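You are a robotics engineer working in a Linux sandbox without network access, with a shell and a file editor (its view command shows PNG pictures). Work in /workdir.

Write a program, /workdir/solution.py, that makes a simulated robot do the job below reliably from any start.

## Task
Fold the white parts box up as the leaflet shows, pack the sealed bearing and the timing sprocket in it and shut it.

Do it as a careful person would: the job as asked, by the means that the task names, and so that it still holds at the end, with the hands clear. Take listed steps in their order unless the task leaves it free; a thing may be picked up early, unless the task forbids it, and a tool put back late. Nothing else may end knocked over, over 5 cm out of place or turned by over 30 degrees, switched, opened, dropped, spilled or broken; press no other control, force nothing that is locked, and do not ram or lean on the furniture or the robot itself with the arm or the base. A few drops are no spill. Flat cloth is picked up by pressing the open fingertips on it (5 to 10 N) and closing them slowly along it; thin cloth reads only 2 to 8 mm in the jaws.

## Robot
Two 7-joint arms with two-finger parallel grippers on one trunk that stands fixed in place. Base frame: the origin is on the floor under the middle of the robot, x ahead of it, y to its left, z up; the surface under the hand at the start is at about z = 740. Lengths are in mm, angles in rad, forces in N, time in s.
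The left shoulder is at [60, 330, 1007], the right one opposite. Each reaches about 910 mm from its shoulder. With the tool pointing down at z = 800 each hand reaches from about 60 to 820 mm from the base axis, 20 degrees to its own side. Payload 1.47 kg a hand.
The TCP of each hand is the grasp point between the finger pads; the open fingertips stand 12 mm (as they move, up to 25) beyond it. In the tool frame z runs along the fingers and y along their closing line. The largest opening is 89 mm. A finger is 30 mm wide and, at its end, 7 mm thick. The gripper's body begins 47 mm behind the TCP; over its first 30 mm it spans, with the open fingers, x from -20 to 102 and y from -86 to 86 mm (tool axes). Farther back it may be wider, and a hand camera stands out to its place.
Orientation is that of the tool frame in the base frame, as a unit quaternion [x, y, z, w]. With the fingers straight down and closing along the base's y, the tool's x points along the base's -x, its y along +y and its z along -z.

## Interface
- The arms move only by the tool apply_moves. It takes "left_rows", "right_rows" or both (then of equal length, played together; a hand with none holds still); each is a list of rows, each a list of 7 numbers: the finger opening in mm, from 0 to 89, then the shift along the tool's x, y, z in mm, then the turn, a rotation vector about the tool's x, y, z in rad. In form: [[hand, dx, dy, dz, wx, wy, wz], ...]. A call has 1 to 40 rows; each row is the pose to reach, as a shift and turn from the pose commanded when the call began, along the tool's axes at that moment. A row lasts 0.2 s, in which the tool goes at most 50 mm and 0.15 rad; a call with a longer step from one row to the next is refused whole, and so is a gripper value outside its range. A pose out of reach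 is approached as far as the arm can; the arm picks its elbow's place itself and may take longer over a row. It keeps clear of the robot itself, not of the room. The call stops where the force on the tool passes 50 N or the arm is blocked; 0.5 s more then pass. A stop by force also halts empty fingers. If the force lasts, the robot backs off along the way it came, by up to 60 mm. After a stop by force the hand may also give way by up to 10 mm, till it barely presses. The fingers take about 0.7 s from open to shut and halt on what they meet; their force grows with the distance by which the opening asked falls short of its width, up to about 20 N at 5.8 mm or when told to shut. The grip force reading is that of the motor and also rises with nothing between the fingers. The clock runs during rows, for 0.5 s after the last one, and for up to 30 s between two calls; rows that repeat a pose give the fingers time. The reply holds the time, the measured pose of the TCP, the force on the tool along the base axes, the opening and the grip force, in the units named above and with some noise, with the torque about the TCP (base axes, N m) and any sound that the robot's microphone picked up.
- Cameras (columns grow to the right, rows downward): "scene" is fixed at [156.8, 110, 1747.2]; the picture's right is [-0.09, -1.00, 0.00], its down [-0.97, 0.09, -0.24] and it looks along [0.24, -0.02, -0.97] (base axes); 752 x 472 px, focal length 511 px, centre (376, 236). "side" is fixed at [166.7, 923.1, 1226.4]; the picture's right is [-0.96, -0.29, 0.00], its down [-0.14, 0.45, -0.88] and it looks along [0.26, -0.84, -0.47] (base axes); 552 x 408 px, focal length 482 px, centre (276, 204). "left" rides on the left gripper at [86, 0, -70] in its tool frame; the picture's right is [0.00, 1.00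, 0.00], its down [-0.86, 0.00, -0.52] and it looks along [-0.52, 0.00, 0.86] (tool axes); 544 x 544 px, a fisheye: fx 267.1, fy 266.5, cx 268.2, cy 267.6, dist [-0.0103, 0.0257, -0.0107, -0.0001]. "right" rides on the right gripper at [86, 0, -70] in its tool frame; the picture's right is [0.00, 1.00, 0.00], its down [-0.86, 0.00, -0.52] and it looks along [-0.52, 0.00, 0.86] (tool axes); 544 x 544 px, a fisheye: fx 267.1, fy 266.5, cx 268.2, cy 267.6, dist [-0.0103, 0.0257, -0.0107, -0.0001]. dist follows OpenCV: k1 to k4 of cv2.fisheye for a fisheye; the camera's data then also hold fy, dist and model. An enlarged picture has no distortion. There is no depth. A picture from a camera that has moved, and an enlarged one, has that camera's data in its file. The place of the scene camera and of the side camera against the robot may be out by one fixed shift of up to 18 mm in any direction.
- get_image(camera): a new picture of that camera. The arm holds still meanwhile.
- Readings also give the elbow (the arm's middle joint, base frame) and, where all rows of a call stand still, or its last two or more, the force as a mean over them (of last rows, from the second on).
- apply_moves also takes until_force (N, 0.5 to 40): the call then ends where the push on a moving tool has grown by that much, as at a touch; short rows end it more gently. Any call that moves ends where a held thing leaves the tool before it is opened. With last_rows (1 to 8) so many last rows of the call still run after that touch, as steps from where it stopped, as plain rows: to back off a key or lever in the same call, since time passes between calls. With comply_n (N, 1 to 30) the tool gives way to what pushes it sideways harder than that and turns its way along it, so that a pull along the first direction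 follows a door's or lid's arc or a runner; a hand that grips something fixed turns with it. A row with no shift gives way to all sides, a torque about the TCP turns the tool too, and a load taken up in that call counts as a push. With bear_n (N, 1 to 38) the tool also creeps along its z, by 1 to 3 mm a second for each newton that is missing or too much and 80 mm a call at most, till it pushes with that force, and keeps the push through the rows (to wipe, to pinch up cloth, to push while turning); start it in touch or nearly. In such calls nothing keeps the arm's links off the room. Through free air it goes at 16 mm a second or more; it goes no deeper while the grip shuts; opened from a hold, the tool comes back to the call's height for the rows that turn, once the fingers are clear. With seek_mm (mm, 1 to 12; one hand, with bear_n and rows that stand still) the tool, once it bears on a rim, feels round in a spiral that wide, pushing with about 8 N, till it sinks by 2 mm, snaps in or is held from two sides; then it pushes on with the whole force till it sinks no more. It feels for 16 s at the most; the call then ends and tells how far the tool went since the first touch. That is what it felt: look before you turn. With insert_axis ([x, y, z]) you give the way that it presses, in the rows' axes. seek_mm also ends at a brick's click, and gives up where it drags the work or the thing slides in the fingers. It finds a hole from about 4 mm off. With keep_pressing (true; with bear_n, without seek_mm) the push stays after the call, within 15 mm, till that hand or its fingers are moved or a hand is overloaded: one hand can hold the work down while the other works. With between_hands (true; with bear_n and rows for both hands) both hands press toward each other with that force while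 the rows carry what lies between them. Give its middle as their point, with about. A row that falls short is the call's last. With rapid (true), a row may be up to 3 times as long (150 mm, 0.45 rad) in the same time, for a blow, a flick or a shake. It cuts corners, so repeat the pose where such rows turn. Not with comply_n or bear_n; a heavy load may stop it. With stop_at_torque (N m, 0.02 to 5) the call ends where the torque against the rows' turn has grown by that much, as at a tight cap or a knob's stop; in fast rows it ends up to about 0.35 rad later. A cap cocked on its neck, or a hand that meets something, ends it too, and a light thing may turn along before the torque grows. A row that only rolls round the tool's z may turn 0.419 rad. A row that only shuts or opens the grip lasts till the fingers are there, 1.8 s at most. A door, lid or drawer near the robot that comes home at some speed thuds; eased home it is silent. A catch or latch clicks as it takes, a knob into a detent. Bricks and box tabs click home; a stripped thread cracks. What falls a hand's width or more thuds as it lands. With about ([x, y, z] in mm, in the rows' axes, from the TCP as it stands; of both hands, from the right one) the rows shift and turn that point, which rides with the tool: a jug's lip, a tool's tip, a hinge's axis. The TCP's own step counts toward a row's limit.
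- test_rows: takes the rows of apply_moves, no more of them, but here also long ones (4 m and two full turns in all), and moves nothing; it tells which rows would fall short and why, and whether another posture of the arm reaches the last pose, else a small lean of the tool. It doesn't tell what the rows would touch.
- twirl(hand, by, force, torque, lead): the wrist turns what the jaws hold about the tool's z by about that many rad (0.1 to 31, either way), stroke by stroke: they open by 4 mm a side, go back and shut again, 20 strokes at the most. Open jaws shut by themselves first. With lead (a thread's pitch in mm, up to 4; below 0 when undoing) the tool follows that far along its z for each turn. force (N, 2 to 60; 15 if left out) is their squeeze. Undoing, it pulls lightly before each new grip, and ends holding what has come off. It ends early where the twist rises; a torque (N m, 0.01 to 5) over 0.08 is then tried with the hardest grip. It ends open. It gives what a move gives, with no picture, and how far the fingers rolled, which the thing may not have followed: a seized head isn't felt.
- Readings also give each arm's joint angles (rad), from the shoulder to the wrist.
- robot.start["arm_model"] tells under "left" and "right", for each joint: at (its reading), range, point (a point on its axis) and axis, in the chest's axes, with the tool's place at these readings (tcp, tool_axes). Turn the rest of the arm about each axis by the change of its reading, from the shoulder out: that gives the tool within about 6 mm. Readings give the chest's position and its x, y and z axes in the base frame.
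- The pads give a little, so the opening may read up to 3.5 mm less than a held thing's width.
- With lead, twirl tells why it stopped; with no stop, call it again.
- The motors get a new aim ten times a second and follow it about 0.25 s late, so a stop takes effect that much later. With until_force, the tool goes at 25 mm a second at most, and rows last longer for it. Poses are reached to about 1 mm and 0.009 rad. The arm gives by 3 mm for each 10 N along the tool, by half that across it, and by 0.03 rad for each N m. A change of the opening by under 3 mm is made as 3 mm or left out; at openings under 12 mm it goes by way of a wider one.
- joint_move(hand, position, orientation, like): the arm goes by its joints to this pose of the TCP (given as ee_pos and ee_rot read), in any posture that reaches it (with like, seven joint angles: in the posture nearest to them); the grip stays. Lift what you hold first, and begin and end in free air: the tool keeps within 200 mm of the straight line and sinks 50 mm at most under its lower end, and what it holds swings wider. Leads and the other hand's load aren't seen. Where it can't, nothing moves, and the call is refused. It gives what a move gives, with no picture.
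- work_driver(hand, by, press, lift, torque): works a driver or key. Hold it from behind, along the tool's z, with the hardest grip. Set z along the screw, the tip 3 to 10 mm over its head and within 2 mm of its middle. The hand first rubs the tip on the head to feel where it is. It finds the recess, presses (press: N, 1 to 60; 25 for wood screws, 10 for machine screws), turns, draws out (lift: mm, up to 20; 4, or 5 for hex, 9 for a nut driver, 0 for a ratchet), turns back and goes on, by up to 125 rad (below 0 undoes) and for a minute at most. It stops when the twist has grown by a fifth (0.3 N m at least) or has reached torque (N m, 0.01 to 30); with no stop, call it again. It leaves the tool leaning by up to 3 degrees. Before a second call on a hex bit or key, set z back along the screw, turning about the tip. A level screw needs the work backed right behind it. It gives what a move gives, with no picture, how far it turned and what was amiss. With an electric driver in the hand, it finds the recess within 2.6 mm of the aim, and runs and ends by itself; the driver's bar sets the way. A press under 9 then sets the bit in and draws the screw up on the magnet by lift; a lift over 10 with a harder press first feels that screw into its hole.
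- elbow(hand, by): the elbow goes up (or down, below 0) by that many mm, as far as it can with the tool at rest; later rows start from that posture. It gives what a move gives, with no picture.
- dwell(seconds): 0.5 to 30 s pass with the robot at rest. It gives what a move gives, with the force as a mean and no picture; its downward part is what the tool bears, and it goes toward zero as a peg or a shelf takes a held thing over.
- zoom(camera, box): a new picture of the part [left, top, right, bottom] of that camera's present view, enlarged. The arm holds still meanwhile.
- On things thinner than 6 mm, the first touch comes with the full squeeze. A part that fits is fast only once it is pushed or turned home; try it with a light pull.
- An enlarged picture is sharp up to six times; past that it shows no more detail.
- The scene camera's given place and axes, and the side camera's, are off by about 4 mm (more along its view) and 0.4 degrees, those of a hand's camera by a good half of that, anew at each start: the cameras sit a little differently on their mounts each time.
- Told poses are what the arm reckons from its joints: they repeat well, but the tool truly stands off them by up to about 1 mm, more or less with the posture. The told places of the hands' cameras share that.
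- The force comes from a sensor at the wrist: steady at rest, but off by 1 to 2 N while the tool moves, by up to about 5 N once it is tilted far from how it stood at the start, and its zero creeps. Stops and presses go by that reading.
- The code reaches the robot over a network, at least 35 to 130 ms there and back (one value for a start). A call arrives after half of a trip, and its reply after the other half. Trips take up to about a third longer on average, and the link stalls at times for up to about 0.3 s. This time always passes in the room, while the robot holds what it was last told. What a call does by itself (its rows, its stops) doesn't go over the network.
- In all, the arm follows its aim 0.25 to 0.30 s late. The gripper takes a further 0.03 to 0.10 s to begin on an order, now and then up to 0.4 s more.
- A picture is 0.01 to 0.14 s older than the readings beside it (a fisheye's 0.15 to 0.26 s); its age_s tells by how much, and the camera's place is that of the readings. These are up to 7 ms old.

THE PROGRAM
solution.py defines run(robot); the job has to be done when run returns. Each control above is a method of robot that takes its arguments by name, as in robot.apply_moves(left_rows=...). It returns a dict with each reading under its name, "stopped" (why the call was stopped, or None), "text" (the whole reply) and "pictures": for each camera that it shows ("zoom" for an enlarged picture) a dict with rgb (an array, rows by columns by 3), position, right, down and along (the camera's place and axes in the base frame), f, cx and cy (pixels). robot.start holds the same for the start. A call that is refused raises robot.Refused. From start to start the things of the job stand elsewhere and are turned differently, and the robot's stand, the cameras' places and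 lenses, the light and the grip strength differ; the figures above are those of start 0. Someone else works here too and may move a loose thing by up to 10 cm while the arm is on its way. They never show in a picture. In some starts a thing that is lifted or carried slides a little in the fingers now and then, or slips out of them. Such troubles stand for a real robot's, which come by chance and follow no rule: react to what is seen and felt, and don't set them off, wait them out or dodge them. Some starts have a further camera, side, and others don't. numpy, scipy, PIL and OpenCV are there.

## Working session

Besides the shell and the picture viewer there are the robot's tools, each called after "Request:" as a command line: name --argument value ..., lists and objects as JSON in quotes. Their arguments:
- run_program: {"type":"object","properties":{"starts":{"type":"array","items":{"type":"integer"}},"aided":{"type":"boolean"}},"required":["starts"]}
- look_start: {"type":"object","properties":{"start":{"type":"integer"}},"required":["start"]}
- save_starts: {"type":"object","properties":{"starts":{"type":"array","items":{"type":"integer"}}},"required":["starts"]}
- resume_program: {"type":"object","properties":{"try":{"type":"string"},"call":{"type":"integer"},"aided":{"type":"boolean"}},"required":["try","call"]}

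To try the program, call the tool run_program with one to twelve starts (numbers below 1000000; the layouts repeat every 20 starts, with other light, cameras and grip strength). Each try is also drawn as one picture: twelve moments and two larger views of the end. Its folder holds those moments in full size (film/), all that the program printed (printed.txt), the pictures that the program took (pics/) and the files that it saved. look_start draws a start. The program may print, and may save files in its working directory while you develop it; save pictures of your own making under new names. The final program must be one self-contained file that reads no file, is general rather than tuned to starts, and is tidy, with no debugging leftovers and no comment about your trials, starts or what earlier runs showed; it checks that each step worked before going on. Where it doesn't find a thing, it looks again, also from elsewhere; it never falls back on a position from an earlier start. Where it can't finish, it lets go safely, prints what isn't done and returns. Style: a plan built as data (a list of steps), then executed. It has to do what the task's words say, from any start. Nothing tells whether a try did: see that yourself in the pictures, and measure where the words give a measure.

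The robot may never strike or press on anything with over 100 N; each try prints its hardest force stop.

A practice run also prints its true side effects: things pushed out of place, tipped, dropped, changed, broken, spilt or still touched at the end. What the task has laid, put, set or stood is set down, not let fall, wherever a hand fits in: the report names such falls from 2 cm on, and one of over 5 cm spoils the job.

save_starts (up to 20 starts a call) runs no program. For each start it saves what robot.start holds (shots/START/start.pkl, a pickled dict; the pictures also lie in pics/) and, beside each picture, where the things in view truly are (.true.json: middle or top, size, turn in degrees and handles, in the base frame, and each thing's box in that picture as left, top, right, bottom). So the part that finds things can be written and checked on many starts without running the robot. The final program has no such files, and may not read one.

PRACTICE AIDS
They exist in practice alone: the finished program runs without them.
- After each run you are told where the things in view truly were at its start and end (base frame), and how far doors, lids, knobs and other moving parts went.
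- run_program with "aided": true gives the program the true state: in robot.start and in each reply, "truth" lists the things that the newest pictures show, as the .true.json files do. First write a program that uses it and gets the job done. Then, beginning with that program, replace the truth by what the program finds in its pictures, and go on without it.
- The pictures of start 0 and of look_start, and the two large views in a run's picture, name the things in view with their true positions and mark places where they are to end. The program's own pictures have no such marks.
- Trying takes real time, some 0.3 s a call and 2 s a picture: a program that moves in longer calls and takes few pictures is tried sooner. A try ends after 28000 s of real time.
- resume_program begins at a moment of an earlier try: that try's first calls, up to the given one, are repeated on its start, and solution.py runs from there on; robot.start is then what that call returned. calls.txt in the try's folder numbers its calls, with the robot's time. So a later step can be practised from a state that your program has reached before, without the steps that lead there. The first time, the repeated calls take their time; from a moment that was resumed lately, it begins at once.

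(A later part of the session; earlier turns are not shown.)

```bash
cd /workdir; ls runs | tail -12; ls runs/090_start80; grep -n -i 'stopp\|passed' runs/090_start80/calls.txt | head; sed -n 378,400p runs/090_start80/calls.txt | cut -c1-260
```

```text
086_start109
087_start109
088_start103
089_start63
090_start103
090_start106
090_start61
090_start80
090_start82
090_start89
090_start94
090_start99
calls.txt
film
film.png
last.pkl
log.txt
looks.pkl
pics
printed.txt
solution.py
state.pkl
378 669.3 s apply_moves
379 670.3 s apply_moves
380 671.1 s apply_moves
381 673.3 s apply_moves
382 674.8 s apply_moves
383 675.6 s apply_moves
384 677.2 s apply_moves
385 678.0 s apply_moves
386 679.0 s apply_moves
387 681.1 s apply_moves
388 683.1 s apply_moves
389 683.2 s get_image
390 683.3 s get_image
391 688.9 s apply_moves
392 691.0 s apply_moves
393 693.2 s apply_moves
394 695.9 s apply_moves
395 696.0 s get_image
396 696.1 s get_image
397 698.0 s apply_moves
398 699.6 s apply_moves
399 701.2 s apply_moves
400 702.4 s apply_moves
```

```bash
cd /workdir/dev; grep -l 'left hand): the force' ../runs/*/log.txt | tail; grep -B6 -A2 'left hand): the force' ../runs/074_start80/log.txt | cut -c1-220; cat dbg.py
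```

```text
../runs/053_start4/log.txt
../runs/056_start27/log.txt
../runs/074_start80/log.txt
../runs/079_start94/log.txt
../runs/079_start99/log.txt
../runs/090_start80/log.txt
   roll | L [-2.2 41.4  7.1] F[ 0.2  1.5 25.1] w0 R [  0.  -76.7   9.3] F[ 1.  -3.1 -5.5] w46 |
   roll | L [-2.2 41.2  7.1] F[ 0.2  1.3 25. ] w0 R [ -0.5 -87.8   3.8] F[-0.8 -0.8 -3.9] w46 |
   roll | L [-2.2 41.3  7.1] F[ 0.3  1.5 24.9] w0 R [ -0.3 -87.7   3.7] F[-2.3 -1.9 -2.6] w46 |
   roll | L [-2.2 41.4  9. ] F[-1.7  2.3 29.3] w0 R [ -0.3 -87.1  13. ] F[ 0.8 -0.3 -7.2] w46 |
   roll | L [-2.1 41.4  9. ] F[-1.4  2.2 29.3] w0 R [ -0.4 -87.5  13. ] F[-1.1  0.6 -7.3] w46 |
   roll | L [-2.2 41.2  7.2] F[ 0.1  1.4 25.2] w0 R [ -0.5 -88.1   3.8] F[ 0.5 -0.7 -5.4] w46 |
  MSG stopped in row 6 (left hand): the force on the tool passed its limit at 52 N (the readings are from after the stop); the commanded pose is now the measured one
  FAIL right [ -1.4 -87.6  62.4] [ 454.7  -71.9  802.4 -179.2    0.    -0.2   40. ] [ 1.7 -1.1 -1.6] [ 1.1  0.3 -0.6  2.2  0.2  0.7  0.4]
TROUBLE roll the inner wall down till its tabs click : a move was cut short (stopped in row 6 (left hand): the force on the tool passed its limit at 52 N (the readings are from after the stop); the commanded pose is now 
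   true [361.8 -60.6   0. ] S-=86 S+=84 Ef-=88 Ef+=90 Eb-=89 Eb+=87 F=25 T=-10 I=101 B=16 L=1 W+?1 b[ 163.2 -208.4    9. ] s[ -94.8 -122.4   10. ] tilt 42
   LOST


import pickle,zlib
np.set_printoptions(precision=1, suppress=True, linewidth=220)
SCORES={}; TRUTH={}; FRESH=set(); REC=[]; STATE={}; CUR={'step':'','job':None}
TN={'near side':'left side','far side':'right side','near front ear':'left front ear','far front ear':'right front ear','near back ear':'left back ear','far back ear':'right back ear','front wall':'front wall','wall top':'wall top','inner wall':'inner wall','back wall':'back wall','lid':'lid','near wing':'left lid wing','far wing':'right lid wing','flap':'lid flap'}
SHORT=dict(zip(TN,'S- S+ Ef- Ef+ Eb- Eb+ F T I B L W- W+ P'.split()))
PN={'bearing':'sealed bearing','sprocket':'timing sprocket'}
OUT=[]
def say(*a,loud=False):
    t=' '.join(f'{x:.1f}' if isinstance(x,float) else str(x) for x in a)
    with open('log.txt','a') as f: f.write(t+'\n')
    if loud: print(t[:200])
def LOG(tag,*a):
    if tag=='STEP':
        CUR['step']=a[0]; say(f"== {a[0]} t={CUR['job'].rig.reading['clock']:.0f} call={CUR['calls']}"); snapshot()
    elif tag=='TROUBLE': say('TROUBLE',CUR['step'],':',*a,loud=True)
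    else: say('  ',tag,*a)
def snapshot():
    j=CUR['job']
    STATE[CUR['step']]=(CUR['calls'],zlib.compress(pickle.dumps(dict(aim=j.rig.aim,zero=j.rig.zero,clicks=j.rig.clicks,cams={h:(c.mount,c.tint) for h,c in j.cameras.items()},box=j.box and j.box.numbers(),spot=j.spot and j.spot.numbers(),parts=j.parts,tabs=j.tabs_home,packed=j.packed,bench=j.bench and (j.bench.inside.clip(-100,100).astype(np.int8),j.bench.room.clip(0,120).astype(np.int8))))))
    pickle.dump(STATE,open('state.pkl','wb'))
_note=Rig.note; _check=Rig.check; _jinit=Job.__init__; _views=Job.views; _track=track; _confirm=Job.confirm; _survey=survey; _cal=calibrate; _look=Job.look
CUR['calls']=0
def note(s,r):
    CUR['calls']+=1
    for l in r.get('text','').split('\n'):
        if l and not l.startswith(('clock','left_','right_','chest','stops so far','left joints','right joints','taken')) and 'as was asked' not in l and 'f, cx and cy' not in l: say('  MSG',l[:200])
    tr=r.get('truth')
    if tr and r.get('pictures'):
        if isinstance(tr,dict): tr=tr['things']
        for t in tr:
            n=t['name'].replace('white parts box','').strip() or 'box'
            TRUTH[n]=t; FRESH.add(n)
    return _note(s,r)
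def check(s,r,hands):
    try: _check(s,r,hands)
    except Failed:
        b=CUR['job'].box
        for h in hands: say('  FAIL',h,b.local(s.pose(h)) if b else '',s.pose(h),s.force(h),np.array(s.reading[h+'_joint angles']))
        raise
def jinit(s,robot):
    _jinit(s,robot); CUR['job']=s
    if 'RESUME' in globals():
        import base64
        step,(calls,d)=pickle.loads(base64.b64decode(RESUME)); d=pickle.loads(zlib.decompress(d)); CUR['calls']=calls
        s.rig.aim,s.rig.zero,s.rig.clicks,s.parts=d['aim'],d['zero'],d['clicks'],d['parts']
        for h,(m,t) in d['cams'].items(): s.cameras[h].mount[:]=m; s.cameras[h].tint=t
        s.box=Box.of(d['box']); s.spot=Box.of(d['spot'])
        k=[p.what for p in PLAN].index(globals().get('FROM',step)); del PLAN[:k]; s.bench=Bench.__new__(Bench); s.bench.grid=bench_grid((500,0),(440,720),4,TABLE_Z); s.bench.inside,s.bench.room=(x.astype(float) for x in d['bench']); s.packed=d['packed'] if isinstance(d['packed'],dict) else {k:k in d['packed'] for k in PARTS}; s.tabs_home=d.get('tabs',False)
    if 'UNTIL' in globals(): del PLAN[[p.what for p in PLAN].index(UNTIL)+1:]
def true_box(old):
    T=TRUTH
    if 'box' not in FRESH: return None
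    yaw=T['box']['yaw']
    n=[(k,p) for k,p in {'front wall':(0,-91.5),'back wall':(0,91.5),'left side':(-86.5,0),'right side':(86.5,0)}.items() if k in FRESH]
    ax=[np.degrees(np.arctan2(T[k]['axis'][1],T[k]['axis'][0])) for k,_ in n]
    ax=[(a-yaw+45)%90-45+yaw for a in ax]; yaw=np.mean(ax+[yaw])
    o=np.mean([np.array(T[k]['pivot'][:2])-rot_z(yaw)[:2,:2]@p for k,p in n]+[T['box']['centre'][:2]],0)
    return Box(*o,yaw,{k:T[v]['now'] if v in FRESH else old.folds[k] for k,v in TN.items()})
def angles(b,fresh=True):
    return ' '.join(f"{SHORT[k]}{'=' if TN[k] in FRESH or not fresh else '?'}{b.folds[k]:.0f}" for k in TN if abs(b.folds[k])>.6)
def views(s,hands=HANDS):
    FRESH.clear(); v=_views(s,hands); t=s.box and true_box(s.box)
    REC.append(dict(step=CUR['step'],t=s.rig.reading['clock'],hands=list(hands),pics=[dict(x.picture,rgb=cv2.imencode('.png',np.asarray(x.picture['rgb']))[1]) for x in v],mounts=[x.mount.copy() for x in v],tints=[x.camera.tint for x in v],
        box=s.box and s.box.numbers(),true=t and t.numbers(),fresh=[k for k in TN if TN[k] in FRESH],parts={k:TRUTH[n]['centre'] for k,n in PN.items() if n in FRESH},kind=''))
    with open('looks.pkl','ab') as f:
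        if len(REC)>1: pickle.dump(REC[-2],f)
    return v
def track(views,box,before,expected):
    REC[-1].update(kind='look',expected=expected,before=before)
    b=_track(views,box,before,expected); t=true_box(box.folded(expected))
    if t:
        say('   true',t.numbers()[:3],angles(t),*[f"{k[0]}{t.local(TRUTH[n]['centre'])}" for k,n in PN.items() if n in FRESH],'tilt',TRUTH['box']['tilt'])
        if USE_TRUTH: return t
    if b:
        say('   seen',b.numbers()[:3],angles(b,False),f'agree {agreement(views,b):.2f}')
        if t:
            e=(b.numbers()-t.numbers()); bad={SHORT[k]:round(x) for k,x in zip(NAMES[1:],e[3:]) if abs(x)>4 and TN[k] in FRESH}
            if bad or abs(e[:3]).max()>2: say('   VISION ERR',e[:3],bad)
    else: say('   LOST')
    with open('last.pkl','wb') as f: pickle.dump(REC[-1],f)
    return b
def confirm(s,hands,*more):
    v=s.views(hands); REC[-1]['kind']='confirm'; a=agreement(v,s.box); t=true_box(s.box)
    moved=t and np.linalg.norm(t.origin-s.box.origin)
    say('   confirm',f'{a:.2f}','moved',moved)
    s.views=lambda hands: v
    try: _confirm(s,hands,*more)
    finally: del s.views
def after(f):
    def g(job):
        f(job); t=true_box(job.box); say('   got',job.box.numbers()[:3],'true',t and t.numbers()[:3],'spot',job.spot.origin[0],job.parts,*[c.mount for c in job.cameras.values()])
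        if USE_TRUTH and t: job.box=t
    return g
for p in PLAN:
    if p.act in (survey,calibrate): p.act=after(p.act)
def PEEK(job,tag):
    rig,b=job.rig,job.box; t=None
    if PEEKS and (PEEKS is True or any(k in CUR['step'] for k in PEEKS)):
        FRESH.clear(); rig.note(rig.robot.get_image(camera='side' if 'side' in rig.robot.start.get('pictures',{}) else 'scene')); t=true_box(b)
    say('  ',tag,'|',*[f"{h[0].upper()} {b.local(rig.pose(h))} F{rig.force(h)@b.axes} w{rig.width(h):.0f}" for h in HANDS],'|',*((angles(t),b.local(t.origin)[:2],TRUTH['box']['tilt']) if t else ()))
def look(s,*a):
    _look(s,*a); say('   parts',*[f"{k[0]}{s.box.local(np.r_[p,0])[:2]}" for k,p in s.parts.items()],[k for k in s.packed if s.packed[k]])
Job.look=look; Rig.note=note; Rig.check=check; Job.__init__=jinit; Job.views=views; Job.confirm=confirm
_run=run
def run(robot):
    try:
        _run(robot)
        if globals().get('HOLD'): CUR['job'].rig.wait(30); CUR['job'].rig.wait(30)
    finally:
        with open('looks.pkl','ab') as f:
            if REC: pickle.dump(REC[-1],f)
        say('END t=',CUR['job'].rig.reading['clock'])
```

```bash
cd /workdir/dev; ./mkfinal; cd ..; python3 -m py_compile solution.py; awk 'length>120' solution.py | wc -l; grep -n 'LOG\|PEEK\|SCORES\|open(\|pickle\|truth' solution.py; diff final_b.py solution.py; cp solution.py final_c.py; md5sum solution.py
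```

```text
0
1065,1066c1065,1066
<     up = (60, 72), (40, 80), (15, 88), (0, 92), (-12, 90), (26, 90), (30, 62)
<     over = (14, 66), (0, 70), (-10, 69), (-18, 65), (-25, 61), (-30, 58), (-35, 57), (-29, 57)
---
>     up = (60, 72), (40, 80), (15, 88), (0, 92), (-12, 90), (26, 90), (30, 75)
>     over = (14, 80), (0, 81), (-10, 78), (-17, 72), (-22, 64), (-24, 57)    # no sliding, which would push the ears in
1068c1068
<     flat = box.pose((0, -76, 53), -270, (0, 8))     # the tabs reach their slots only if the upper crease is well set
---
>     flat = box.pose((0, -80, 53), -270, (0, 8))     # the tabs reach their slots only if the upper crease is well set
1070c1070,1072
<     rig.go("right", crease.pose(-30, max(56, crease.where()[1] + 3)), crease.pose(-72, 56), speed=40.0, rest=2)
---
>     if crease.where()[1] > 56.5:
>         raise Failed("the wall's top does not lie flat")
>     rig.go("right", crease.pose(-25, 61), crease.pose(-72, 60), speed=40.0, rest=2)
21cd998116868430c6e723c099baf69a  solution.py
```

Request:
run_program --starts '[110,111,112,113,114,115,116,117,118,119]' --aided false

```text
start 110: the program ran to its end; ended at 1144 s after 625 calls; force stops 0; side effects: none; picture: runs/091_start110/film.png
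truly, at the start (base frame, mm): white parts box middle [578.0, -23.0, 741.0], turned 21.0 degrees; sealed bearing middle [474.0, -251.0, 749.0], turned -131.0 degrees; white parts box inside top [577.0, -21.0, 743.0], turned 21.0 degrees; timing sprocket middle [670.0, -269.0, 750.0], turned -104.0 degrees; white parts box left back ear middle [432.0, 47.0, 741.0], turned to 0.0 degrees (shut 90.0, open 0.0); white parts box left lid wing middle [400.0, 159.0, 741.0], turned to 0.0 degrees (shut 90.0, open 0.0); white parts box back wall middle [536.0, 87.0, 741.0], turned to -0.0 degrees (shut 90.0, open 0.0); white parts box lid middle [496.0, 192.0, 741.0], turned to 0.0 degrees (shut 90.0, open 0.0); white parts box left side middle [473.0, -62.0, 741.0], turned to 0.0 degrees (shut 90.0, open 0.0); white parts box left front ear middle [515.0, -172.0, 741.0], turned to -0.0 degrees (shut 90.0, open 0.0); white parts box right back ear middle [641.0, 126.0, 741.0], turned to 0.0 degrees (shut 90.0, open 0.0); white parts box right lid wing middle [590.0, 231.0, 741.0], turned to 0.0 degrees (shut 90.0, open 0.0); white parts box lid flap middle [458.0, 292.0, 741.0], turned to 0.0 degrees (shut 90.0, open 0.0); white parts box right side middle [683.0, 17.0, 741.0], turned to 0.0 degrees (shut 90.0, open 0.0); white parts box inner wall middle [640.0, -186.0, 741.0], turned to 0.0 degrees (shut 90.0, open 0.0); white parts box wall top middle [630.0, -159.0, 741.0], turned to -0.0 degrees (shut 90.0, open 0.0)
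truly, at the end (base frame, mm): white parts box middle [478.0, -94.0, 741.0], turned 1.0 degrees; sealed bearing middle [445.0, -94.0, 752.0], turned -114.0 degrees; white parts box inside top [478.0, -92.0, 743.0], turned 1.0 degrees; timing sprocket middle [513.0, -93.0, 753.0], turned -89.0 degrees; white parts box wall top middle [479.0, -182.0, 792.0], turned to 90.9 degrees (shut 90.0, open 0.0); white parts box left front ear middle [422.0, -183.0, 767.0], turned to 89.6 degrees (shut 90.0, open 0.0); white parts box front wall middle [479.0, -185.0, 767.0], turned to 89.4 degrees (shut 90.0, open 0.0); white parts box lid flap middle [479.0, -174.0, 769.0], turned to 86.6 degrees (shut 90.0, open 0.0); white parts box inner wall middle [479.0, -178.0, 767.0], turned to 88.3 degrees (shut 90.0, open 0.0); white parts box lid middle [478.0, -87.0, 791.0], turned to 93.2 degrees (shut 90.0, open 0.0); white parts box left lid wing middle [399.0, -91.0, 771.0], turned to 97.0 degrees (shut 90.0, open 0.0); white parts box left side middle [392.0, -95.0, 767.0], turned to 89.6 degrees (shut 90.0, open 0.0); white parts box right front ear middle [537.0, -181.0, 767.0], turned to 89.6 degrees (shut 90.0, open 0.0); white parts box right lid wing middle [558.0, -89.0, 771.0], turned to 97.8 degrees (shut 90.0, open 0.0); white parts box left back ear middle [419.0, -6.0, 767.0], turned to 89.4 degrees (shut 90.0, open 0.0); white parts box right side middle [565.0, -93.0, 767.0], turned to 89.4 degrees (shut 90.0, open 0.0)
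truly, parts that move: white parts box left back ear turns from 90 (shut) to 0 (open) degrees: 0 at the start, -25.2 to 172 on the way, 89.4 at the end; white parts box left lid wing turns from 90 (shut) to 0 (open) degrees: 0 at the start, 0 to 171 on the way, 97 at the end; white parts box back wall turns from 90 (shut) to 0 (open) degrees: -0 at the start, -0.1 to 89.4 on the way, 87.6 at the end; white parts box lid turns from 90 (shut) to 0 (open) degrees: 0 at the start, -1.7 to 93.2 on the way, 93.2 at the end; white parts box left side turns from 90 (shut) to 0 (open) degrees: 0 at the start, 0 to 145.2 on the way, 89.6 at the end; white parts box left front ear turns from 90 (shut) to 0 (open) degrees: -0 at the start, -25.2 to 170.1 on the way, 89.6 at the end; white parts box right back ear turns from 90 (shut) to 0 (open) degrees: 0 at the start, -21.9 to 170.8 on the way, 89.5 at the end; white parts box right lid wing turns from 90 (shut) to 0 (open) degrees: 0 at the start, 0 to 172 on the way, 97.8 at the end
The box is folded, packed and shut.

start 111: the program ran to its end; ended at 1194 s after 662 calls; force stops 0; side effects: none; picture: runs/091_start111/film.png
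truly, at the start (base frame, mm): white parts box middle [494.0, 223.0, 741.0], turned 9.0 degrees; sealed bearing middle [436.0, -96.0, 749.0], turned 75.0 degrees; white parts box inside top [493.0, 224.0, 743.0], turned 9.0 degrees; timing sprocket middle [531.0, -137.0, 750.0], turned -98.0 degrees; white parts box left side middle [383.0, 205.0, 741.0], turned to 0.0 degrees (shut 90.0, open 0.0); white parts box left back ear middle [365.0, 321.0, 741.0], turned to 0.0 degrees (shut 90.0, open 0.0); white parts box inner wall middle [520.0, 50.0, 741.0], turned to 0.0 degrees (shut 90.0, open 0.0); white parts box back wall middle [476.0, 339.0, 741.0], turned to -0.0 degrees (shut 90.0, open 0.0); white parts box wall top middle [516.0, 78.0, 741.0], turned to -0.0 degrees (shut 90.0, open 0.0); white parts box left front ear middle [401.0, 89.0, 741.0], turned to -0.0 degrees (shut 90.0, open 0.0); white parts box front wall middle [512.0, 107.0, 741.0], turned to -0.0 degrees (shut 90.0, open 0.0); white parts box left lid wing middle [357.0, 437.0, 741.0], turned to 0.0 degrees (shut 90.0, open 0.0); white parts box right side middle [605.0, 240.0, 741.0], turned to 0.0 degrees (shut 90.0, open 0.0); white parts box lid middle [459.0, 449.0, 741.0], turned to 0.0 degrees (shut 90.0, open 0.0); white parts box right back ear middle [587.0, 355.0, 741.0], turned to 0.0 degrees (shut 90.0, open 0.0); white parts box right front ear middle [622.0, 124.0, 741.0], turned to -0.0 degrees (shut 90.0, open 0.0)
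truly, at the end (base frame, mm): white parts box middle [482.0, -95.0, 741.0], turned 0.0 degrees; sealed bearing middle [446.0, -95.0, 752.0], turned 146.0 degrees; white parts box inside top [482.0, -94.0, 743.0], turned 0.0 degrees; timing sprocket middle [516.0, -95.0, 753.0], turned -89.0 degrees; white parts box wall top middle [482.0, -184.0, 793.0], turned to 90.2 degrees (shut 90.0, open 0.0); white parts box left front ear middle [425.0, -184.0, 767.0], turned to 89.6 degrees (shut 90.0, open 0.0); white parts box lid flap middle [482.0, -175.0, 770.0], turned to 86.7 degrees (shut 90.0, open 0.0); white parts box front wall middle [482.0, -187.0, 767.0], turned to 89.4 degrees (shut 90.0, open 0.0); white parts box inner wall middle [482.0, -180.0, 767.0], turned to 89.0 degrees (shut 90.0, open 0.0); white parts box lid middle [482.0, -88.0, 792.0], turned to 93.0 degrees (shut 90.0, open 0.0); white parts box left lid wing middle [402.0, -92.0, 772.0], turned to 95.9 degrees (shut 90.0, open 0.0); white parts box left side middle [395.0, -96.0, 767.0], turned to 89.4 degrees (shut 90.0, open 0.0); white parts box right front ear middle [540.0, -183.0, 767.0], turned to 89.6 degrees (shut 90.0, open 0.0); white parts box right lid wing middle [561.0, -91.0, 772.0], turned to 97.6 degrees (shut 90.0, open 0.0); white parts box right side middle [569.0, -95.0, 767.0], turned to 89.4 degrees (shut 90.0, open 0.0); white parts box left back ear middle [423.0, -7.0, 767.0], turned to 89.5 degrees (shut 90.0, open 0.0)
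truly, parts that move: white parts box left side turns from 90 (shut) to 0 (open) degrees: 0 at the start, 0 to 145.1 on the way, 89.4 at the end; white parts box left back ear turns from 90 (shut) to 0 (open) degrees: 0 at the start, -25 to 170.3 on the way, 89.5 at the end; white parts box inner wall turns from 90 (shut) to 0 (open) degrees: 0 at the start, 0 to 107.9 on the way, 89 at the end; white parts box back wall turns from 90 (shut) to 0 (open) degrees: -0 at the start, -0.1 to 89.3 on the way, 87.6 at the end; white parts box wall top turns from 90 (shut) to 0 (open) degrees: -0 at the start, -0 to 98.4 on the way, 90.2 at the end; white parts box left front ear turns from 90 (shut) to 0 (open) degrees: -0 at the start, -25 to 171.2 on the way, 89.6 at the end; white parts box front wall turns from 90 (shut) to 0 (open) degrees: -0 at the start, -0 to 90.6 on the way, 89.4 at the end; white parts box left lid wing turns from 90 (shut) to 0 (open) degrees: 0 at the start, 0 to 169.3 on the way, 95.9 at the end
The box is folded, packed and shut.

start 112: the program ran to its end; ended at 1241 s after 687 calls; force stops 0; side effects: none; picture: runs/091_start112/film.png
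truly, at the start (base frame, mm): white parts box middle [514.0, 125.0, 741.0], turned -18.0 degrees; sealed bearing middle [635.0, -197.0, 749.0], turned -134.0 degrees; white parts box inside top [514.0, 126.0, 743.0], turned -18.0 degrees; timing sprocket middle [471.0, -218.0, 750.0], turned 19.0 degrees; white parts box left side middle [407.0, 160.0, 741.0], turned to 0.0 degrees (shut 90.0, open 0.0); white parts box inner wall middle [459.0, -41.0, 741.0], turned to 0.0 degrees (shut 90.0, open 0.0); white parts box left back ear middle [444.0, 271.0, 741.0], turned to 0.0 degrees (shut 90.0, open 0.0); white parts box wall top middle [468.0, -14.0, 741.0], turned to -0.0 degrees (shut 90.0, open 0.0); white parts box back wall middle [550.0, 236.0, 741.0], turned to -0.0 degrees (shut 90.0, open 0.0); white parts box front wall middle [477.0, 13.0, 741.0], turned to -0.0 degrees (shut 90.0, open 0.0); white parts box left front ear middle [370.0, 48.0, 741.0], turned to -0.0 degrees (shut 90.0, open 0.0); white parts box right front ear middle [583.0, -22.0, 741.0], turned to -0.0 degrees (shut 90.0, open 0.0); white parts box left lid wing middle [490.0, 377.0, 741.0], turned to 0.0 degrees (shut 90.0, open 0.0); white parts box lid middle [586.0, 342.0, 741.0], turned to 0.0 degrees (shut 90.0, open 0.0); white parts box right side middle [620.0, 89.0, 741.0], turned to 0.0 degrees (shut 90.0, open 0.0); white parts box right back ear middle [657.0, 200.0, 741.0], turned to 0.0 degrees (shut 90.0, open 0.0)
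truly, at the end (base frame, mm): white parts box middle [511.0, -94.0, 741.0], turned 0.0 degrees; sealed bearing middle [477.0, -96.0, 752.0], turned -122.0 degrees; white parts box inside top [511.0, -93.0, 743.0], turned 0.0 degrees; timing sprocket middle [543.0, -95.0, 753.0], turned 101.0 degrees; white parts box wall top middle [512.0, -183.0, 793.0], turned to 90.5 degrees (shut 90.0, open 0.0); white parts box left front ear middle [454.0, -183.0, 767.0], turned to 89.6 degrees (shut 90.0, open 0.0); white parts box front wall middle [512.0, -186.0, 767.0], turned to 89.4 degrees (shut 90.0, open 0.0); white parts box inner wall middle [512.0, -179.0, 767.0], turned to 88.7 degrees (shut 90.0, open 0.0); white parts box lid flap middle [512.0, -174.0, 767.0], turned to 86.1 degrees (shut 90.0, open 0.0); white parts box lid middle [511.0, -87.0, 791.0], turned to 93.7 degrees (shut 90.0, open 0.0); white parts box left lid wing middle [431.0, -91.0, 771.0], turned to 95.4 degrees (shut 90.0, open 0.0); white parts box left side middle [424.0, -95.0, 767.0], turned to 89.5 degrees (shut 90.0, open 0.0); white parts box right front ear middle [569.0, -182.0, 767.0], turned to 89.6 degrees (shut 90.0, open 0.0); white parts box right lid wing middle [590.0, -89.0, 771.0], turned to 97.8 degrees (shut 90.0, open 0.0); white parts box right side middle [598.0, -94.0, 767.0], turned to 89.5 degrees (shut 90.0, open 0.0); white parts box left back ear middle [452.0, -6.0, 767.0], turned to 89.4 degrees (shut 90.0, open 0.0)
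truly, parts that move: white parts box left side turns from 90 (shut) to 0 (open) degrees: 0 at the start, 0 to 144.5 on the way, 89.5 at the end; white parts box inner wall turns from 90 (shut) to 0 (open) degrees: 0 at the start, 0 to 108 on the way, 88.7 at the end; white parts box left back ear turns from 90 (shut) to 0 (open) degrees: 0 at the start, -23.2 to 170.5 on the way, 89.4 at the end; white parts box wall top turns from 90 (shut) to 0 (open) degrees: -0 at the start, -0 to 98.7 on the way, 90.5 at the end; white parts box back wall turns from 90 (shut) to 0 (open) degrees: -0 at the start, -0.1 to 89.3 on the way, 87.6 at the end; white parts box front wall turns from 90 (shut) to 0 (open) degrees: -0 at the start, -0 to 90.6 on the way, 89.4 at the end; white parts box left front ear turns from 90 (shut) to 0 (open) degrees: -0 at the start, -23.2 to 170 on the way, 89.6 at the end; white parts box right front ear turns from 90 (shut) to 0 (open) degrees: -0 at the start, -23.4 to 170.1 on the way, 89.6 at the end
The box is folded, packed and shut.

start 113: the program ran to its end; ended at 1133 s after 600 calls; force stops 0; side effects: none; picture: runs/091_start113/film.png
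truly, at the start (base frame, mm): white parts box middle [535.0, 61.0, 741.0], turned -21.0 degrees; sealed bearing middle [541.0, -216.0, 749.0], turned -160.0 degrees; white parts box inside top [536.0, 63.0, 743.0], turned -21.0 degrees; timing sprocket middle [730.0, -181.0, 750.0], turned -112.0 degrees; white parts box left back ear middle [471.0, 210.0, 741.0], turned to 0.0 degrees (shut 90.0, open 0.0); white parts box back wall middle [576.0, 171.0, 741.0], turned to -0.0 degrees (shut 90.0, open 0.0); white parts box left side middle [430.0, 101.0, 741.0], turned to 0.0 degrees (shut 90.0, open 0.0); white parts box left lid wing middle [522.0, 315.0, 741.0], turned to 0.0 degrees (shut 90.0, open 0.0); white parts box lid middle [616.0, 276.0, 741.0], turned to 0.0 degrees (shut 90.0, open 0.0); white parts box right back ear middle [681.0, 131.0, 741.0], turned to 0.0 degrees (shut 90.0, open 0.0); white parts box right lid wing middle [713.0, 243.0, 741.0], turned to 0.0 degrees (shut 90.0, open 0.0); white parts box right side middle [640.0, 22.0, 741.0], turned to 0.0 degrees (shut 90.0, open 0.0); white parts box lid flap middle [654.0, 376.0, 741.0], turned to 0.0 degrees (shut 90.0, open 0.0); white parts box left front ear middle [389.0, -9.0, 741.0], turned to -0.0 degrees (shut 90.0, open 0.0); white parts box front wall middle [494.0, -49.0, 741.0], turned to -0.0 degrees (shut 90.0, open 0.0); white parts box wall top middle [483.0, -76.0, 741.0], turned to -0.0 degrees (shut 90.0, open 0.0)
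truly, at the end (base frame, mm): white parts box middle [511.0, -92.0, 741.0], turned -1.0 degrees; sealed bearing middle [477.0, -92.0, 752.0], turned -101.0 degrees; white parts box inside top [511.0, -90.0, 743.0], turned -1.0 degrees; timing sprocket middle [548.0, -93.0, 753.0], turned 180.0 degrees; white parts box wall top middle [510.0, -180.0, 792.0], turned to 90.9 degrees (shut 90.0, open 0.0); white parts box left front ear middle [453.0, -180.0, 767.0], turned to 89.6 degrees (shut 90.0, open 0.0); white parts box front wall middle [510.0, -183.0, 767.0], turned to 89.4 degrees (shut 90.0, open 0.0); white parts box lid flap middle [510.0, -172.0, 769.0], turned to 86.5 degrees (shut 90.0, open 0.0); white parts box inner wall middle [510.0, -176.0, 767.0], turned to 88.3 degrees (shut 90.0, open 0.0); white parts box lid middle [511.0, -85.0, 791.0], turned to 93.3 degrees (shut 90.0, open 0.0); white parts box left lid wing middle [432.0, -87.0, 771.0], turned to 97.9 degrees (shut 90.0, open 0.0); white parts box left side middle [424.0, -91.0, 767.0], turned to 89.5 degrees (shut 90.0, open 0.0); white parts box right front ear middle [568.0, -181.0, 767.0], turned to 89.6 degrees (shut 90.0, open 0.0); white parts box right lid wing middle [590.0, -88.0, 771.0], turned to 98.3 degrees (shut 90.0, open 0.0); white parts box right side middle [598.0, -92.0, 767.0], turned to 89.4 degrees (shut 90.0, open 0.0); white parts box left back ear middle [454.0, -3.0, 767.0], turned to 89.4 degrees (shut 90.0, open 0.0)
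truly, parts that move: white parts box left back ear turns from 90 (shut) to 0 (open) degrees: 0 at the start, -24.3 to 171.8 on the way, 89.4 at the end; white parts box back wall turns from 90 (shut) to 0 (open) degrees: -0 at the start, -0.1 to 90 on the way, 87.6 at the end; white parts box left side turns from 90 (shut) to 0 (open) degrees: 0 at the start, 0 to 144.9 on the way, 89.5 at the end; white parts box left lid wing turns from 90 (shut) to 0 (open) degrees: 0 at the start, 0 to 172 on the way, 97.9 at the end; white parts box lid turns from 90 (shut) to 0 (open) degrees: 0 at the start, -1.7 to 93.3 on the way, 93.3 at the end; white parts box right back ear turns from 90 (shut) to 0 (open) degrees: 0 at the start, -20.9 to 169.4 on the way, 89.4 at the end; white parts box right lid wing turns from 90 (shut) to 0 (open) degrees: 0 at the start, 0 to 172 on the way, 98.3 at the end; white parts box right side turns from 90 (shut) to 0 (open) degrees: 0 at the start, 0 to 143.7 on the way, 89.4 at the end
The box is folded, packed and shut.

start 114: the program ran to its end; ended at 1104 s after 616 calls; force stops 0; side effects: none; picture: runs/091_start114/film.png
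truly, at the start (base frame, mm): white parts box middle [386.0, 69.0, 741.0], turned 8.0 degrees; sealed bearing middle [290.0, -230.0, 749.0], turned -171.0 degrees; white parts box inside top [386.0, 71.0, 743.0], turned 8.0 degrees; timing sprocket middle [499.0, -281.0, 750.0], turned 106.0 degrees; leaflet middle [644.0, 175.0, 873.0], turned -91.0 degrees; white parts box right back ear middle [481.0, 201.0, 741.0], turned to 0.0 degrees (shut 90.0, open 0.0); white parts box back wall middle [370.0, 186.0, 741.0], turned to -0.0 degrees (shut 90.0, open 0.0); white parts box right side middle [497.0, 85.0, 741.0], turned to 0.0 degrees (shut 90.0, open 0.0); white parts box inner wall middle [410.0, -103.0, 741.0], turned to 0.0 degrees (shut 90.0, open 0.0); white parts box wall top middle [406.0, -75.0, 741.0], turned to -0.0 degrees (shut 90.0, open 0.0); white parts box right lid wing middle [455.0, 314.0, 741.0], turned to 0.0 degrees (shut 90.0, open 0.0); white parts box lid middle [354.0, 297.0, 741.0], turned to 0.0 degrees (shut 90.0, open 0.0); white parts box left back ear middle [259.0, 170.0, 741.0], turned to 0.0 degrees (shut 90.0, open 0.0); white parts box left side middle [275.0, 54.0, 741.0], turned to 0.0 degrees (shut 90.0, open 0.0); white parts box right front ear middle [513.0, -31.0, 741.0], turned to -0.0 degrees (shut 90.0, open 0.0); white parts box front wall middle [402.0, -47.0, 741.0], turned to -0.0 degrees (shut 90.0, open 0.0)
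truly, at the end (base frame, mm): white parts box middle [358.0, -95.0, 741.0], turned 1.0 degrees; sealed bearing middle [324.0, -96.0, 752.0], turned -161.0 degrees; white parts box inside top [358.0, -93.0, 743.0], turned 1.0 degrees; timing sprocket middle [393.0, -94.0, 753.0], turned 121.0 degrees; white parts box wall top middle [360.0, -184.0, 793.0], turned to 89.2 degrees (shut 90.0, open 0.0); white parts box lid flap middle [360.0, -175.0, 769.0], turned to 86.7 degrees (shut 90.0, open 0.0); white parts box front wall middle [360.0, -187.0, 767.0], turned to 89.4 degrees (shut 90.0, open 0.0); white parts box inner wall middle [360.0, -180.0, 767.0], turned to 90.0 degrees (shut 90.0, open 0.0); white parts box left front ear middle [303.0, -185.0, 767.0], turned to 89.6 degrees (shut 90.0, open 0.0); white parts box right front ear middle [418.0, -182.0, 767.0], turned to 89.6 degrees (shut 90.0, open 0.0); white parts box lid middle [358.0, -88.0, 792.0], turned to 93.0 degrees (shut 90.0, open 0.0); white parts box left lid wing middle [278.0, -93.0, 772.0], turned to 96.2 degrees (shut 90.0, open 0.0); white parts box left side middle [272.0, -97.0, 767.0], turned to 89.4 degrees (shut 90.0, open 0.0); white parts box right lid wing middle [438.0, -89.0, 772.0], turned to 97.4 degrees (shut 90.0, open 0.0); white parts box right side middle [445.0, -93.0, 767.0], turned to 89.4 degrees (shut 90.0, open 0.0); white parts box left back ear middle [298.0, -8.0, 767.0], turned to 89.5 degrees (shut 90.0, open 0.0)
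truly, parts that move: white parts box right back ear turns from 90 (shut) to 0 (open) degrees: 0 at the start, -22.8 to 171.3 on the way, 89.5 at the end; white parts box back wall turns from 90 (shut) to 0 (open) degrees: -0 at the start, -0.1 to 89.6 on the way, 87.6 at the end; white parts box right side turns from 90 (shut) to 0 (open) degrees: 0 at the start, 0 to 144.4 on the way, 89.4 at the end; white parts box inner wall turns from 90 (shut) to 0 (open) degrees: 0 at the start, 0 to 109.4 on the way, 90 at the end; white parts box wall top turns from 90 (shut) to 0 (open) degrees: -0 at the start, -0 to 98 on the way, 89.2 at the end; white parts box right lid wing turns from 90 (shut) to 0 (open) degrees: 0 at the start, 0 to 172 on the way, 97.4 at the end; white parts box lid turns from 90 (shut) to 0 (open) degrees: 0 at the start, -1.8 to 93 on the way, 93 at the end; white parts box left back ear turns from 90 (shut) to 0 (open) degrees: 0 at the start, -25.1 to 170.7 on the way, 89.5 at the end
The box is folded, packed and shut.

start 115: the program ran to its end; ended at 1186 s after 684 calls; force stops 0; side effects: none; picture: runs/091_start115/film.png
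truly, at the start (base frame, mm): white parts box middle [406.0, 133.0, 741.0], turned -5.0 degrees; sealed bearing middle [494.0, -111.0, 749.0], turned -134.0 degrees; white parts box inside top [407.0, 134.0, 743.0], turned -5.0 degrees; timing sprocket middle [576.0, -114.0, 750.0], turned 164.0 degrees; white parts box back wall middle [417.0, 249.0, 741.0], turned to -0.0 degrees (shut 90.0, open 0.0); white parts box right back ear middle [528.0, 239.0, 741.0], turned to 0.0 degrees (shut 90.0, open 0.0); white parts box right side middle [518.0, 123.0, 741.0], turned to 0.0 degrees (shut 90.0, open 0.0); white parts box left back ear middle [305.0, 259.0, 741.0], turned to 0.0 degrees (shut 90.0, open 0.0); white parts box left side middle [295.0, 143.0, 741.0], turned to 0.0 degrees (shut 90.0, open 0.0); white parts box inner wall middle [391.0, -41.0, 741.0], turned to 0.0 degrees (shut 90.0, open 0.0); white parts box lid middle [427.0, 361.0, 741.0], turned to 0.0 degrees (shut 90.0, open 0.0); white parts box wall top middle [393.0, -13.0, 741.0], turned to -0.0 degrees (shut 90.0, open 0.0); white parts box front wall middle [396.0, 16.0, 741.0], turned to -0.0 degrees (shut 90.0, open 0.0); white parts box right front ear middle [508.0, 6.0, 741.0], turned to -0.0 degrees (shut 90.0, open 0.0); white parts box right lid wing middle [529.0, 355.0, 741.0], turned to 0.0 degrees (shut 90.0, open 0.0); white parts box left lid wing middle [326.0, 373.0, 741.0], turned to 0.0 degrees (shut 90.0, open 0.0)
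truly, at the end (base frame, mm): white parts box middle [452.0, -94.0, 741.0], turned 0.0 degrees; sealed bearing middle [417.0, -93.0, 752.0], turned -111.0 degrees; white parts box inside top [452.0, -93.0, 743.0], turned 0.0 degrees; timing sprocket middle [485.0, -94.0, 753.0], turned 178.0 degrees; white parts box wall top middle [452.0, -183.0, 793.0], turned to 89.7 degrees (shut 90.0, open 0.0); white parts box left front ear middle [394.0, -182.0, 767.0], turned to 89.6 degrees (shut 90.0, open 0.0); white parts box lid flap middle [452.0, -175.0, 770.0], turned to 86.8 degrees (shut 90.0, open 0.0); white parts box front wall middle [452.0, -186.0, 767.0], turned to 89.4 degrees (shut 90.0, open 0.0); white parts box inner wall middle [452.0, -179.0, 767.0], turned to 89.5 degrees (shut 90.0, open 0.0); white parts box lid middle [452.0, -87.0, 792.0], turned to 93.0 degrees (shut 90.0, open 0.0); white parts box left lid wing middle [372.0, -90.0, 772.0], turned to 95.8 degrees (shut 90.0, open 0.0); white parts box left side middle [366.0, -94.0, 767.0], turned to 89.5 degrees (shut 90.0, open 0.0); white parts box right front ear middle [509.0, -183.0, 767.0], turned to 89.6 degrees (shut 90.0, open 0.0); white parts box right lid wing middle [532.0, -91.0, 772.0], turned to 97.3 degrees (shut 90.0, open 0.0); white parts box right side middle [539.0, -95.0, 767.0], turned to 89.3 degrees (shut 90.0, open 0.0); white parts box left back ear middle [395.0, -5.0, 767.0], turned to 89.4 degrees (shut 90.0, open 0.0)
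truly, parts that move: white parts box back wall turns from 90 (shut) to 0 (open) degrees: -0 at the start, -0.1 to 89.5 on the way, 87.6 at the end; white parts box right back ear turns from 90 (shut) to 0 (open) degrees: 0 at the start, -19.3 to 171.9 on the way, 89.4 at the end; white parts box right side turns from 90 (shut) to 0 (open) degrees: 0 at the start, 0 to 143.1 on the way, 89.3 at the end; white parts box left back ear turns from 90 (shut) to 0 (open) degrees: 0 at the start, -25.9 to 170.2 on the way, 89.4 at the end; white parts box left side turns from 90 (shut) to 0 (open) degrees: 0 at the start, 0 to 145.5 on the way, 89.5 at the end; white parts box inner wall turns from 90 (shut) to 0 (open) degrees: 0 at the start, 0 to 108 on the way, 89.5 at the end; white parts box lid turns from 90 (shut) to 0 (open) degrees: 0 at the start, -1.8 to 93 on the way, 93 at the end; white parts box wall top turns from 90 (shut) to 0 (open) degrees: -0 at the start, -0 to 97.8 on the way, 89.7 at the end
The box is folded, packed and shut.

start 116: the program ran to its end; ended at 1181 s after 643 calls; force stops 0; side effects: none; picture: runs/091_start116/film.png
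truly, at the start (base frame, mm): white parts box middle [564.0, 100.0, 741.0], turned -2.0 degrees; sealed bearing middle [410.0, -139.0, 749.0], turned -41.0 degrees; white parts box inside top [564.0, 102.0, 743.0], turned -2.0 degrees; timing sprocket middle [536.0, -243.0, 750.0], turned -106.0 degrees; white parts box left side middle [452.0, 103.0, 741.0], turned to 0.0 degrees (shut 90.0, open 0.0); white parts box left back ear middle [456.0, 220.0, 741.0], turned to 0.0 degrees (shut 90.0, open 0.0); white parts box left front ear middle [449.0, -14.0, 741.0], turned to -0.0 degrees (shut 90.0, open 0.0); white parts box back wall middle [568.0, 217.0, 741.0], turned to -0.0 degrees (shut 90.0, open 0.0); white parts box front wall middle [561.0, -17.0, 741.0], turned to -0.0 degrees (shut 90.0, open 0.0); white parts box wall top middle [560.0, -46.0, 741.0], turned to -0.0 degrees (shut 90.0, open 0.0); white parts box inner wall middle [559.0, -75.0, 741.0], turned to 0.0 degrees (shut 90.0, open 0.0); white parts box left lid wing middle [469.0, 335.0, 741.0], turned to 0.0 degrees (shut 90.0, open 0.0); white parts box right side middle [676.0, 96.0, 741.0], turned to 0.0 degrees (shut 90.0, open 0.0); white parts box lid middle [571.0, 329.0, 741.0], turned to 0.0 degrees (shut 90.0, open 0.0); white parts box right back ear middle [680.0, 213.0, 741.0], turned to 0.0 degrees (shut 90.0, open 0.0); white parts box right front ear middle [673.0, -21.0, 741.0], turned to -0.0 degrees (shut 90.0, open 0.0)
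truly, at the end (base frame, mm): white parts box middle [482.0, -93.0, 741.0], turned 0.0 degrees; sealed bearing middle [447.0, -92.0, 752.0], turned 29.0 degrees; white parts box inside top [482.0, -91.0, 743.0], turned 0.0 degrees; timing sprocket middle [516.0, -93.0, 753.0], turned -53.0 degrees; white parts box wall top middle [482.0, -181.0, 793.0], turned to 90.1 degrees (shut 90.0, open 0.0); white parts box left front ear middle [424.0, -181.0, 767.0], turned to 89.6 degrees (shut 90.0, open 0.0); white parts box front wall middle [482.0, -185.0, 767.0], turned to 89.4 degrees (shut 90.0, open 0.0); white parts box lid flap middle [482.0, -173.0, 769.0], turned to 86.4 degrees (shut 90.0, open 0.0); white parts box inner wall middle [482.0, -178.0, 767.0], turned to 89.1 degrees (shut 90.0, open 0.0); white parts box lid middle [482.0, -86.0, 791.0], turned to 93.3 degrees (shut 90.0, open 0.0); white parts box left lid wing middle [402.0, -89.0, 771.0], turned to 95.8 degrees (shut 90.0, open 0.0); white parts box left side middle [395.0, -93.0, 767.0], turned to 89.4 degrees (shut 90.0, open 0.0); white parts box right front ear middle [539.0, -181.0, 767.0], turned to 89.6 degrees (shut 90.0, open 0.0); white parts box right lid wing middle [561.0, -89.0, 771.0], turned to 97.7 degrees (shut 90.0, open 0.0); white parts box right side middle [569.0, -93.0, 767.0], turned to 89.4 degrees (shut 90.0, open 0.0); white parts box left back ear middle [424.0, -4.0, 767.0], turned to 89.5 degrees (shut 90.0, open 0.0)
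truly, parts that move: white parts box left side turns from 90 (shut) to 0 (open) degrees: 0 at the start, 0 to 145.2 on the way, 89.4 at the end; white parts box left back ear turns from 90 (shut) to 0 (open) degrees: 0 at the start, -25 to 170.9 on the way, 89.5 at the end; white parts box left front ear turns from 90 (shut) to 0 (open) degrees: -0 at the start, -25 to 170.6 on the way, 89.6 at the end; white parts box back wall turns from 90 (shut) to 0 (open) degrees: -0 at the start, -0.1 to 89.4 on the way, 87.6 at the end; white parts box front wall turns from 90 (shut) to 0 (open) degrees: -0 at the start, -0 to 90.6 on the way, 89.4 at the end; white parts box wall top turns from 90 (shut) to 0 (open) degrees: -0 at the start, -0 to 98.6 on the way, 90.1 at the end; white parts box inner wall turns from 90 (shut) to 0 (open) degrees: 0 at the start, 0 to 108.1 on the way, 89.1 at the end; white parts box left lid wing turns from 90 (shut) to 0 (open) degrees: 0 at the start, 0 to 168.9 on the way, 95.8 at the end
The box is folded, packed and shut.

start 117: the program ran to its end; ended at 1200 s after 682 calls; force stops 0; side effects: none; picture: runs/091_start117/film.png
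truly, at the start (base frame, mm): white parts box middle [504.0, 113.0, 741.0], turned -19.0 degrees; sealed bearing middle [416.0, -100.0, 749.0], turned -39.0 degrees; white parts box inside top [505.0, 115.0, 743.0], turned -19.0 degrees; timing sprocket middle [602.0, -87.0, 750.0], turned -48.0 degrees; white parts box left side middle [398.0, 150.0, 741.0], turned to 0.0 degrees (shut 90.0, open 0.0); white parts box left back ear middle [437.0, 260.0, 741.0], turned to 0.0 degrees (shut 90.0, open 0.0); white parts box back wall middle [543.0, 224.0, 741.0], turned to -0.0 degrees (shut 90.0, open 0.0); white parts box left front ear middle [360.0, 39.0, 741.0], turned to -0.0 degrees (shut 90.0, open 0.0); white parts box front wall middle [466.0, 2.0, 741.0], turned to -0.0 degrees (shut 90.0, open 0.0); white parts box inner wall middle [447.0, -52.0, 741.0], turned to 0.0 degrees (shut 90.0, open 0.0); white parts box wall top middle [456.0, -25.0, 741.0], turned to -0.0 degrees (shut 90.0, open 0.0); white parts box right side middle [610.0, 76.0, 741.0], turned to 0.0 degrees (shut 90.0, open 0.0); white parts box left lid wing middle [485.0, 366.0, 741.0], turned to 0.0 degrees (shut 90.0, open 0.0); white parts box right back ear middle [649.0, 186.0, 741.0], turned to 0.0 degrees (shut 90.0, open 0.0); white parts box right front ear middle [571.0, -35.0, 741.0], turned to -0.0 degrees (shut 90.0, open 0.0); white parts box lid middle [580.0, 329.0, 741.0], turned to 0.0 degrees (shut 90.0, open 0.0)
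truly, at the end (base frame, mm): white parts box middle [483.0, -93.0, 741.0], turned 0.0 degrees; sealed bearing middle [448.0, -93.0, 752.0], turned 37.0 degrees; white parts box inside top [483.0, -91.0, 743.0], turned 0.0 degrees; timing sprocket middle [517.0, -93.0, 753.0], turned -41.0 degrees; white parts box wall top middle [483.0, -181.0, 793.0], turned to 90.3 degrees (shut 90.0, open 0.0); white parts box left front ear middle [426.0, -181.0, 767.0], turned to 89.6 degrees (shut 90.0, open 0.0); white parts box front wall middle [483.0, -184.0, 767.0], turned to 89.4 degrees (shut 90.0, open 0.0); white parts box lid flap middle [483.0, -173.0, 769.0], turned to 86.4 degrees (shut 90.0, open 0.0); white parts box inner wall middle [483.0, -177.0, 767.0], turned to 88.9 degrees (shut 90.0, open 0.0); white parts box lid middle [483.0, -86.0, 791.0], turned to 93.3 degrees (shut 90.0, open 0.0); white parts box left lid wing middle [403.0, -89.0, 771.0], turned to 95.8 degrees (shut 90.0, open 0.0); white parts box left side middle [396.0, -93.0, 767.0], turned to 89.5 degrees (shut 90.0, open 0.0); white parts box right front ear middle [541.0, -181.0, 767.0], turned to 89.6 degrees (shut 90.0, open 0.0); white parts box right lid wing middle [562.0, -88.0, 771.0], turned to 97.5 degrees (shut 90.0, open 0.0); white parts box right side middle [569.0, -92.0, 767.0], turned to 89.4 degrees (shut 90.0, open 0.0); white parts box left back ear middle [424.0, -4.0, 767.0], turned to 89.4 degrees (shut 90.0, open 0.0)
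truly, parts that move: white parts box left side turns from 90 (shut) to 0 (open) degrees: 0 at the start, 0 to 144.7 on the way, 89.5 at the end; white parts box left back ear turns from 90 (shut) to 0 (open) degrees: 0 at the start, -23.7 to 171.8 on the way, 89.4 at the end; white parts box back wall turns from 90 (shut) to 0 (open) degrees: -0 at the start, -0.1 to 89.6 on the way, 87.6 at the end; white parts box left front ear turns from 90 (shut) to 0 (open) degrees: -0 at the start, -23.7 to 170 on the way, 89.6 at the end; white parts box front wall turns from 90 (shut) to 0 (open) degrees: -0 at the start, -0 to 90.7 on the way, 89.4 at the end; white parts box inner wall turns from 90 (shut) to 0 (open) degrees: 0 at the start, 0 to 108.2 on the way, 88.9 at the end; white parts box wall top turns from 90 (shut) to 0 (open) degrees: -0 at the start, -0 to 98.4 on the way, 90.3 at the end; white parts box right side turns from 90 (shut) to 0 (open) degrees: 0 at the start, 0 to 144 on the way, 89.4 at the end
The box is folded, packed and shut.

start 118: the program ran to its end; ended at 1183 s after 672 calls; force stops 0; side effects: none; picture: runs/091_start118/film.png
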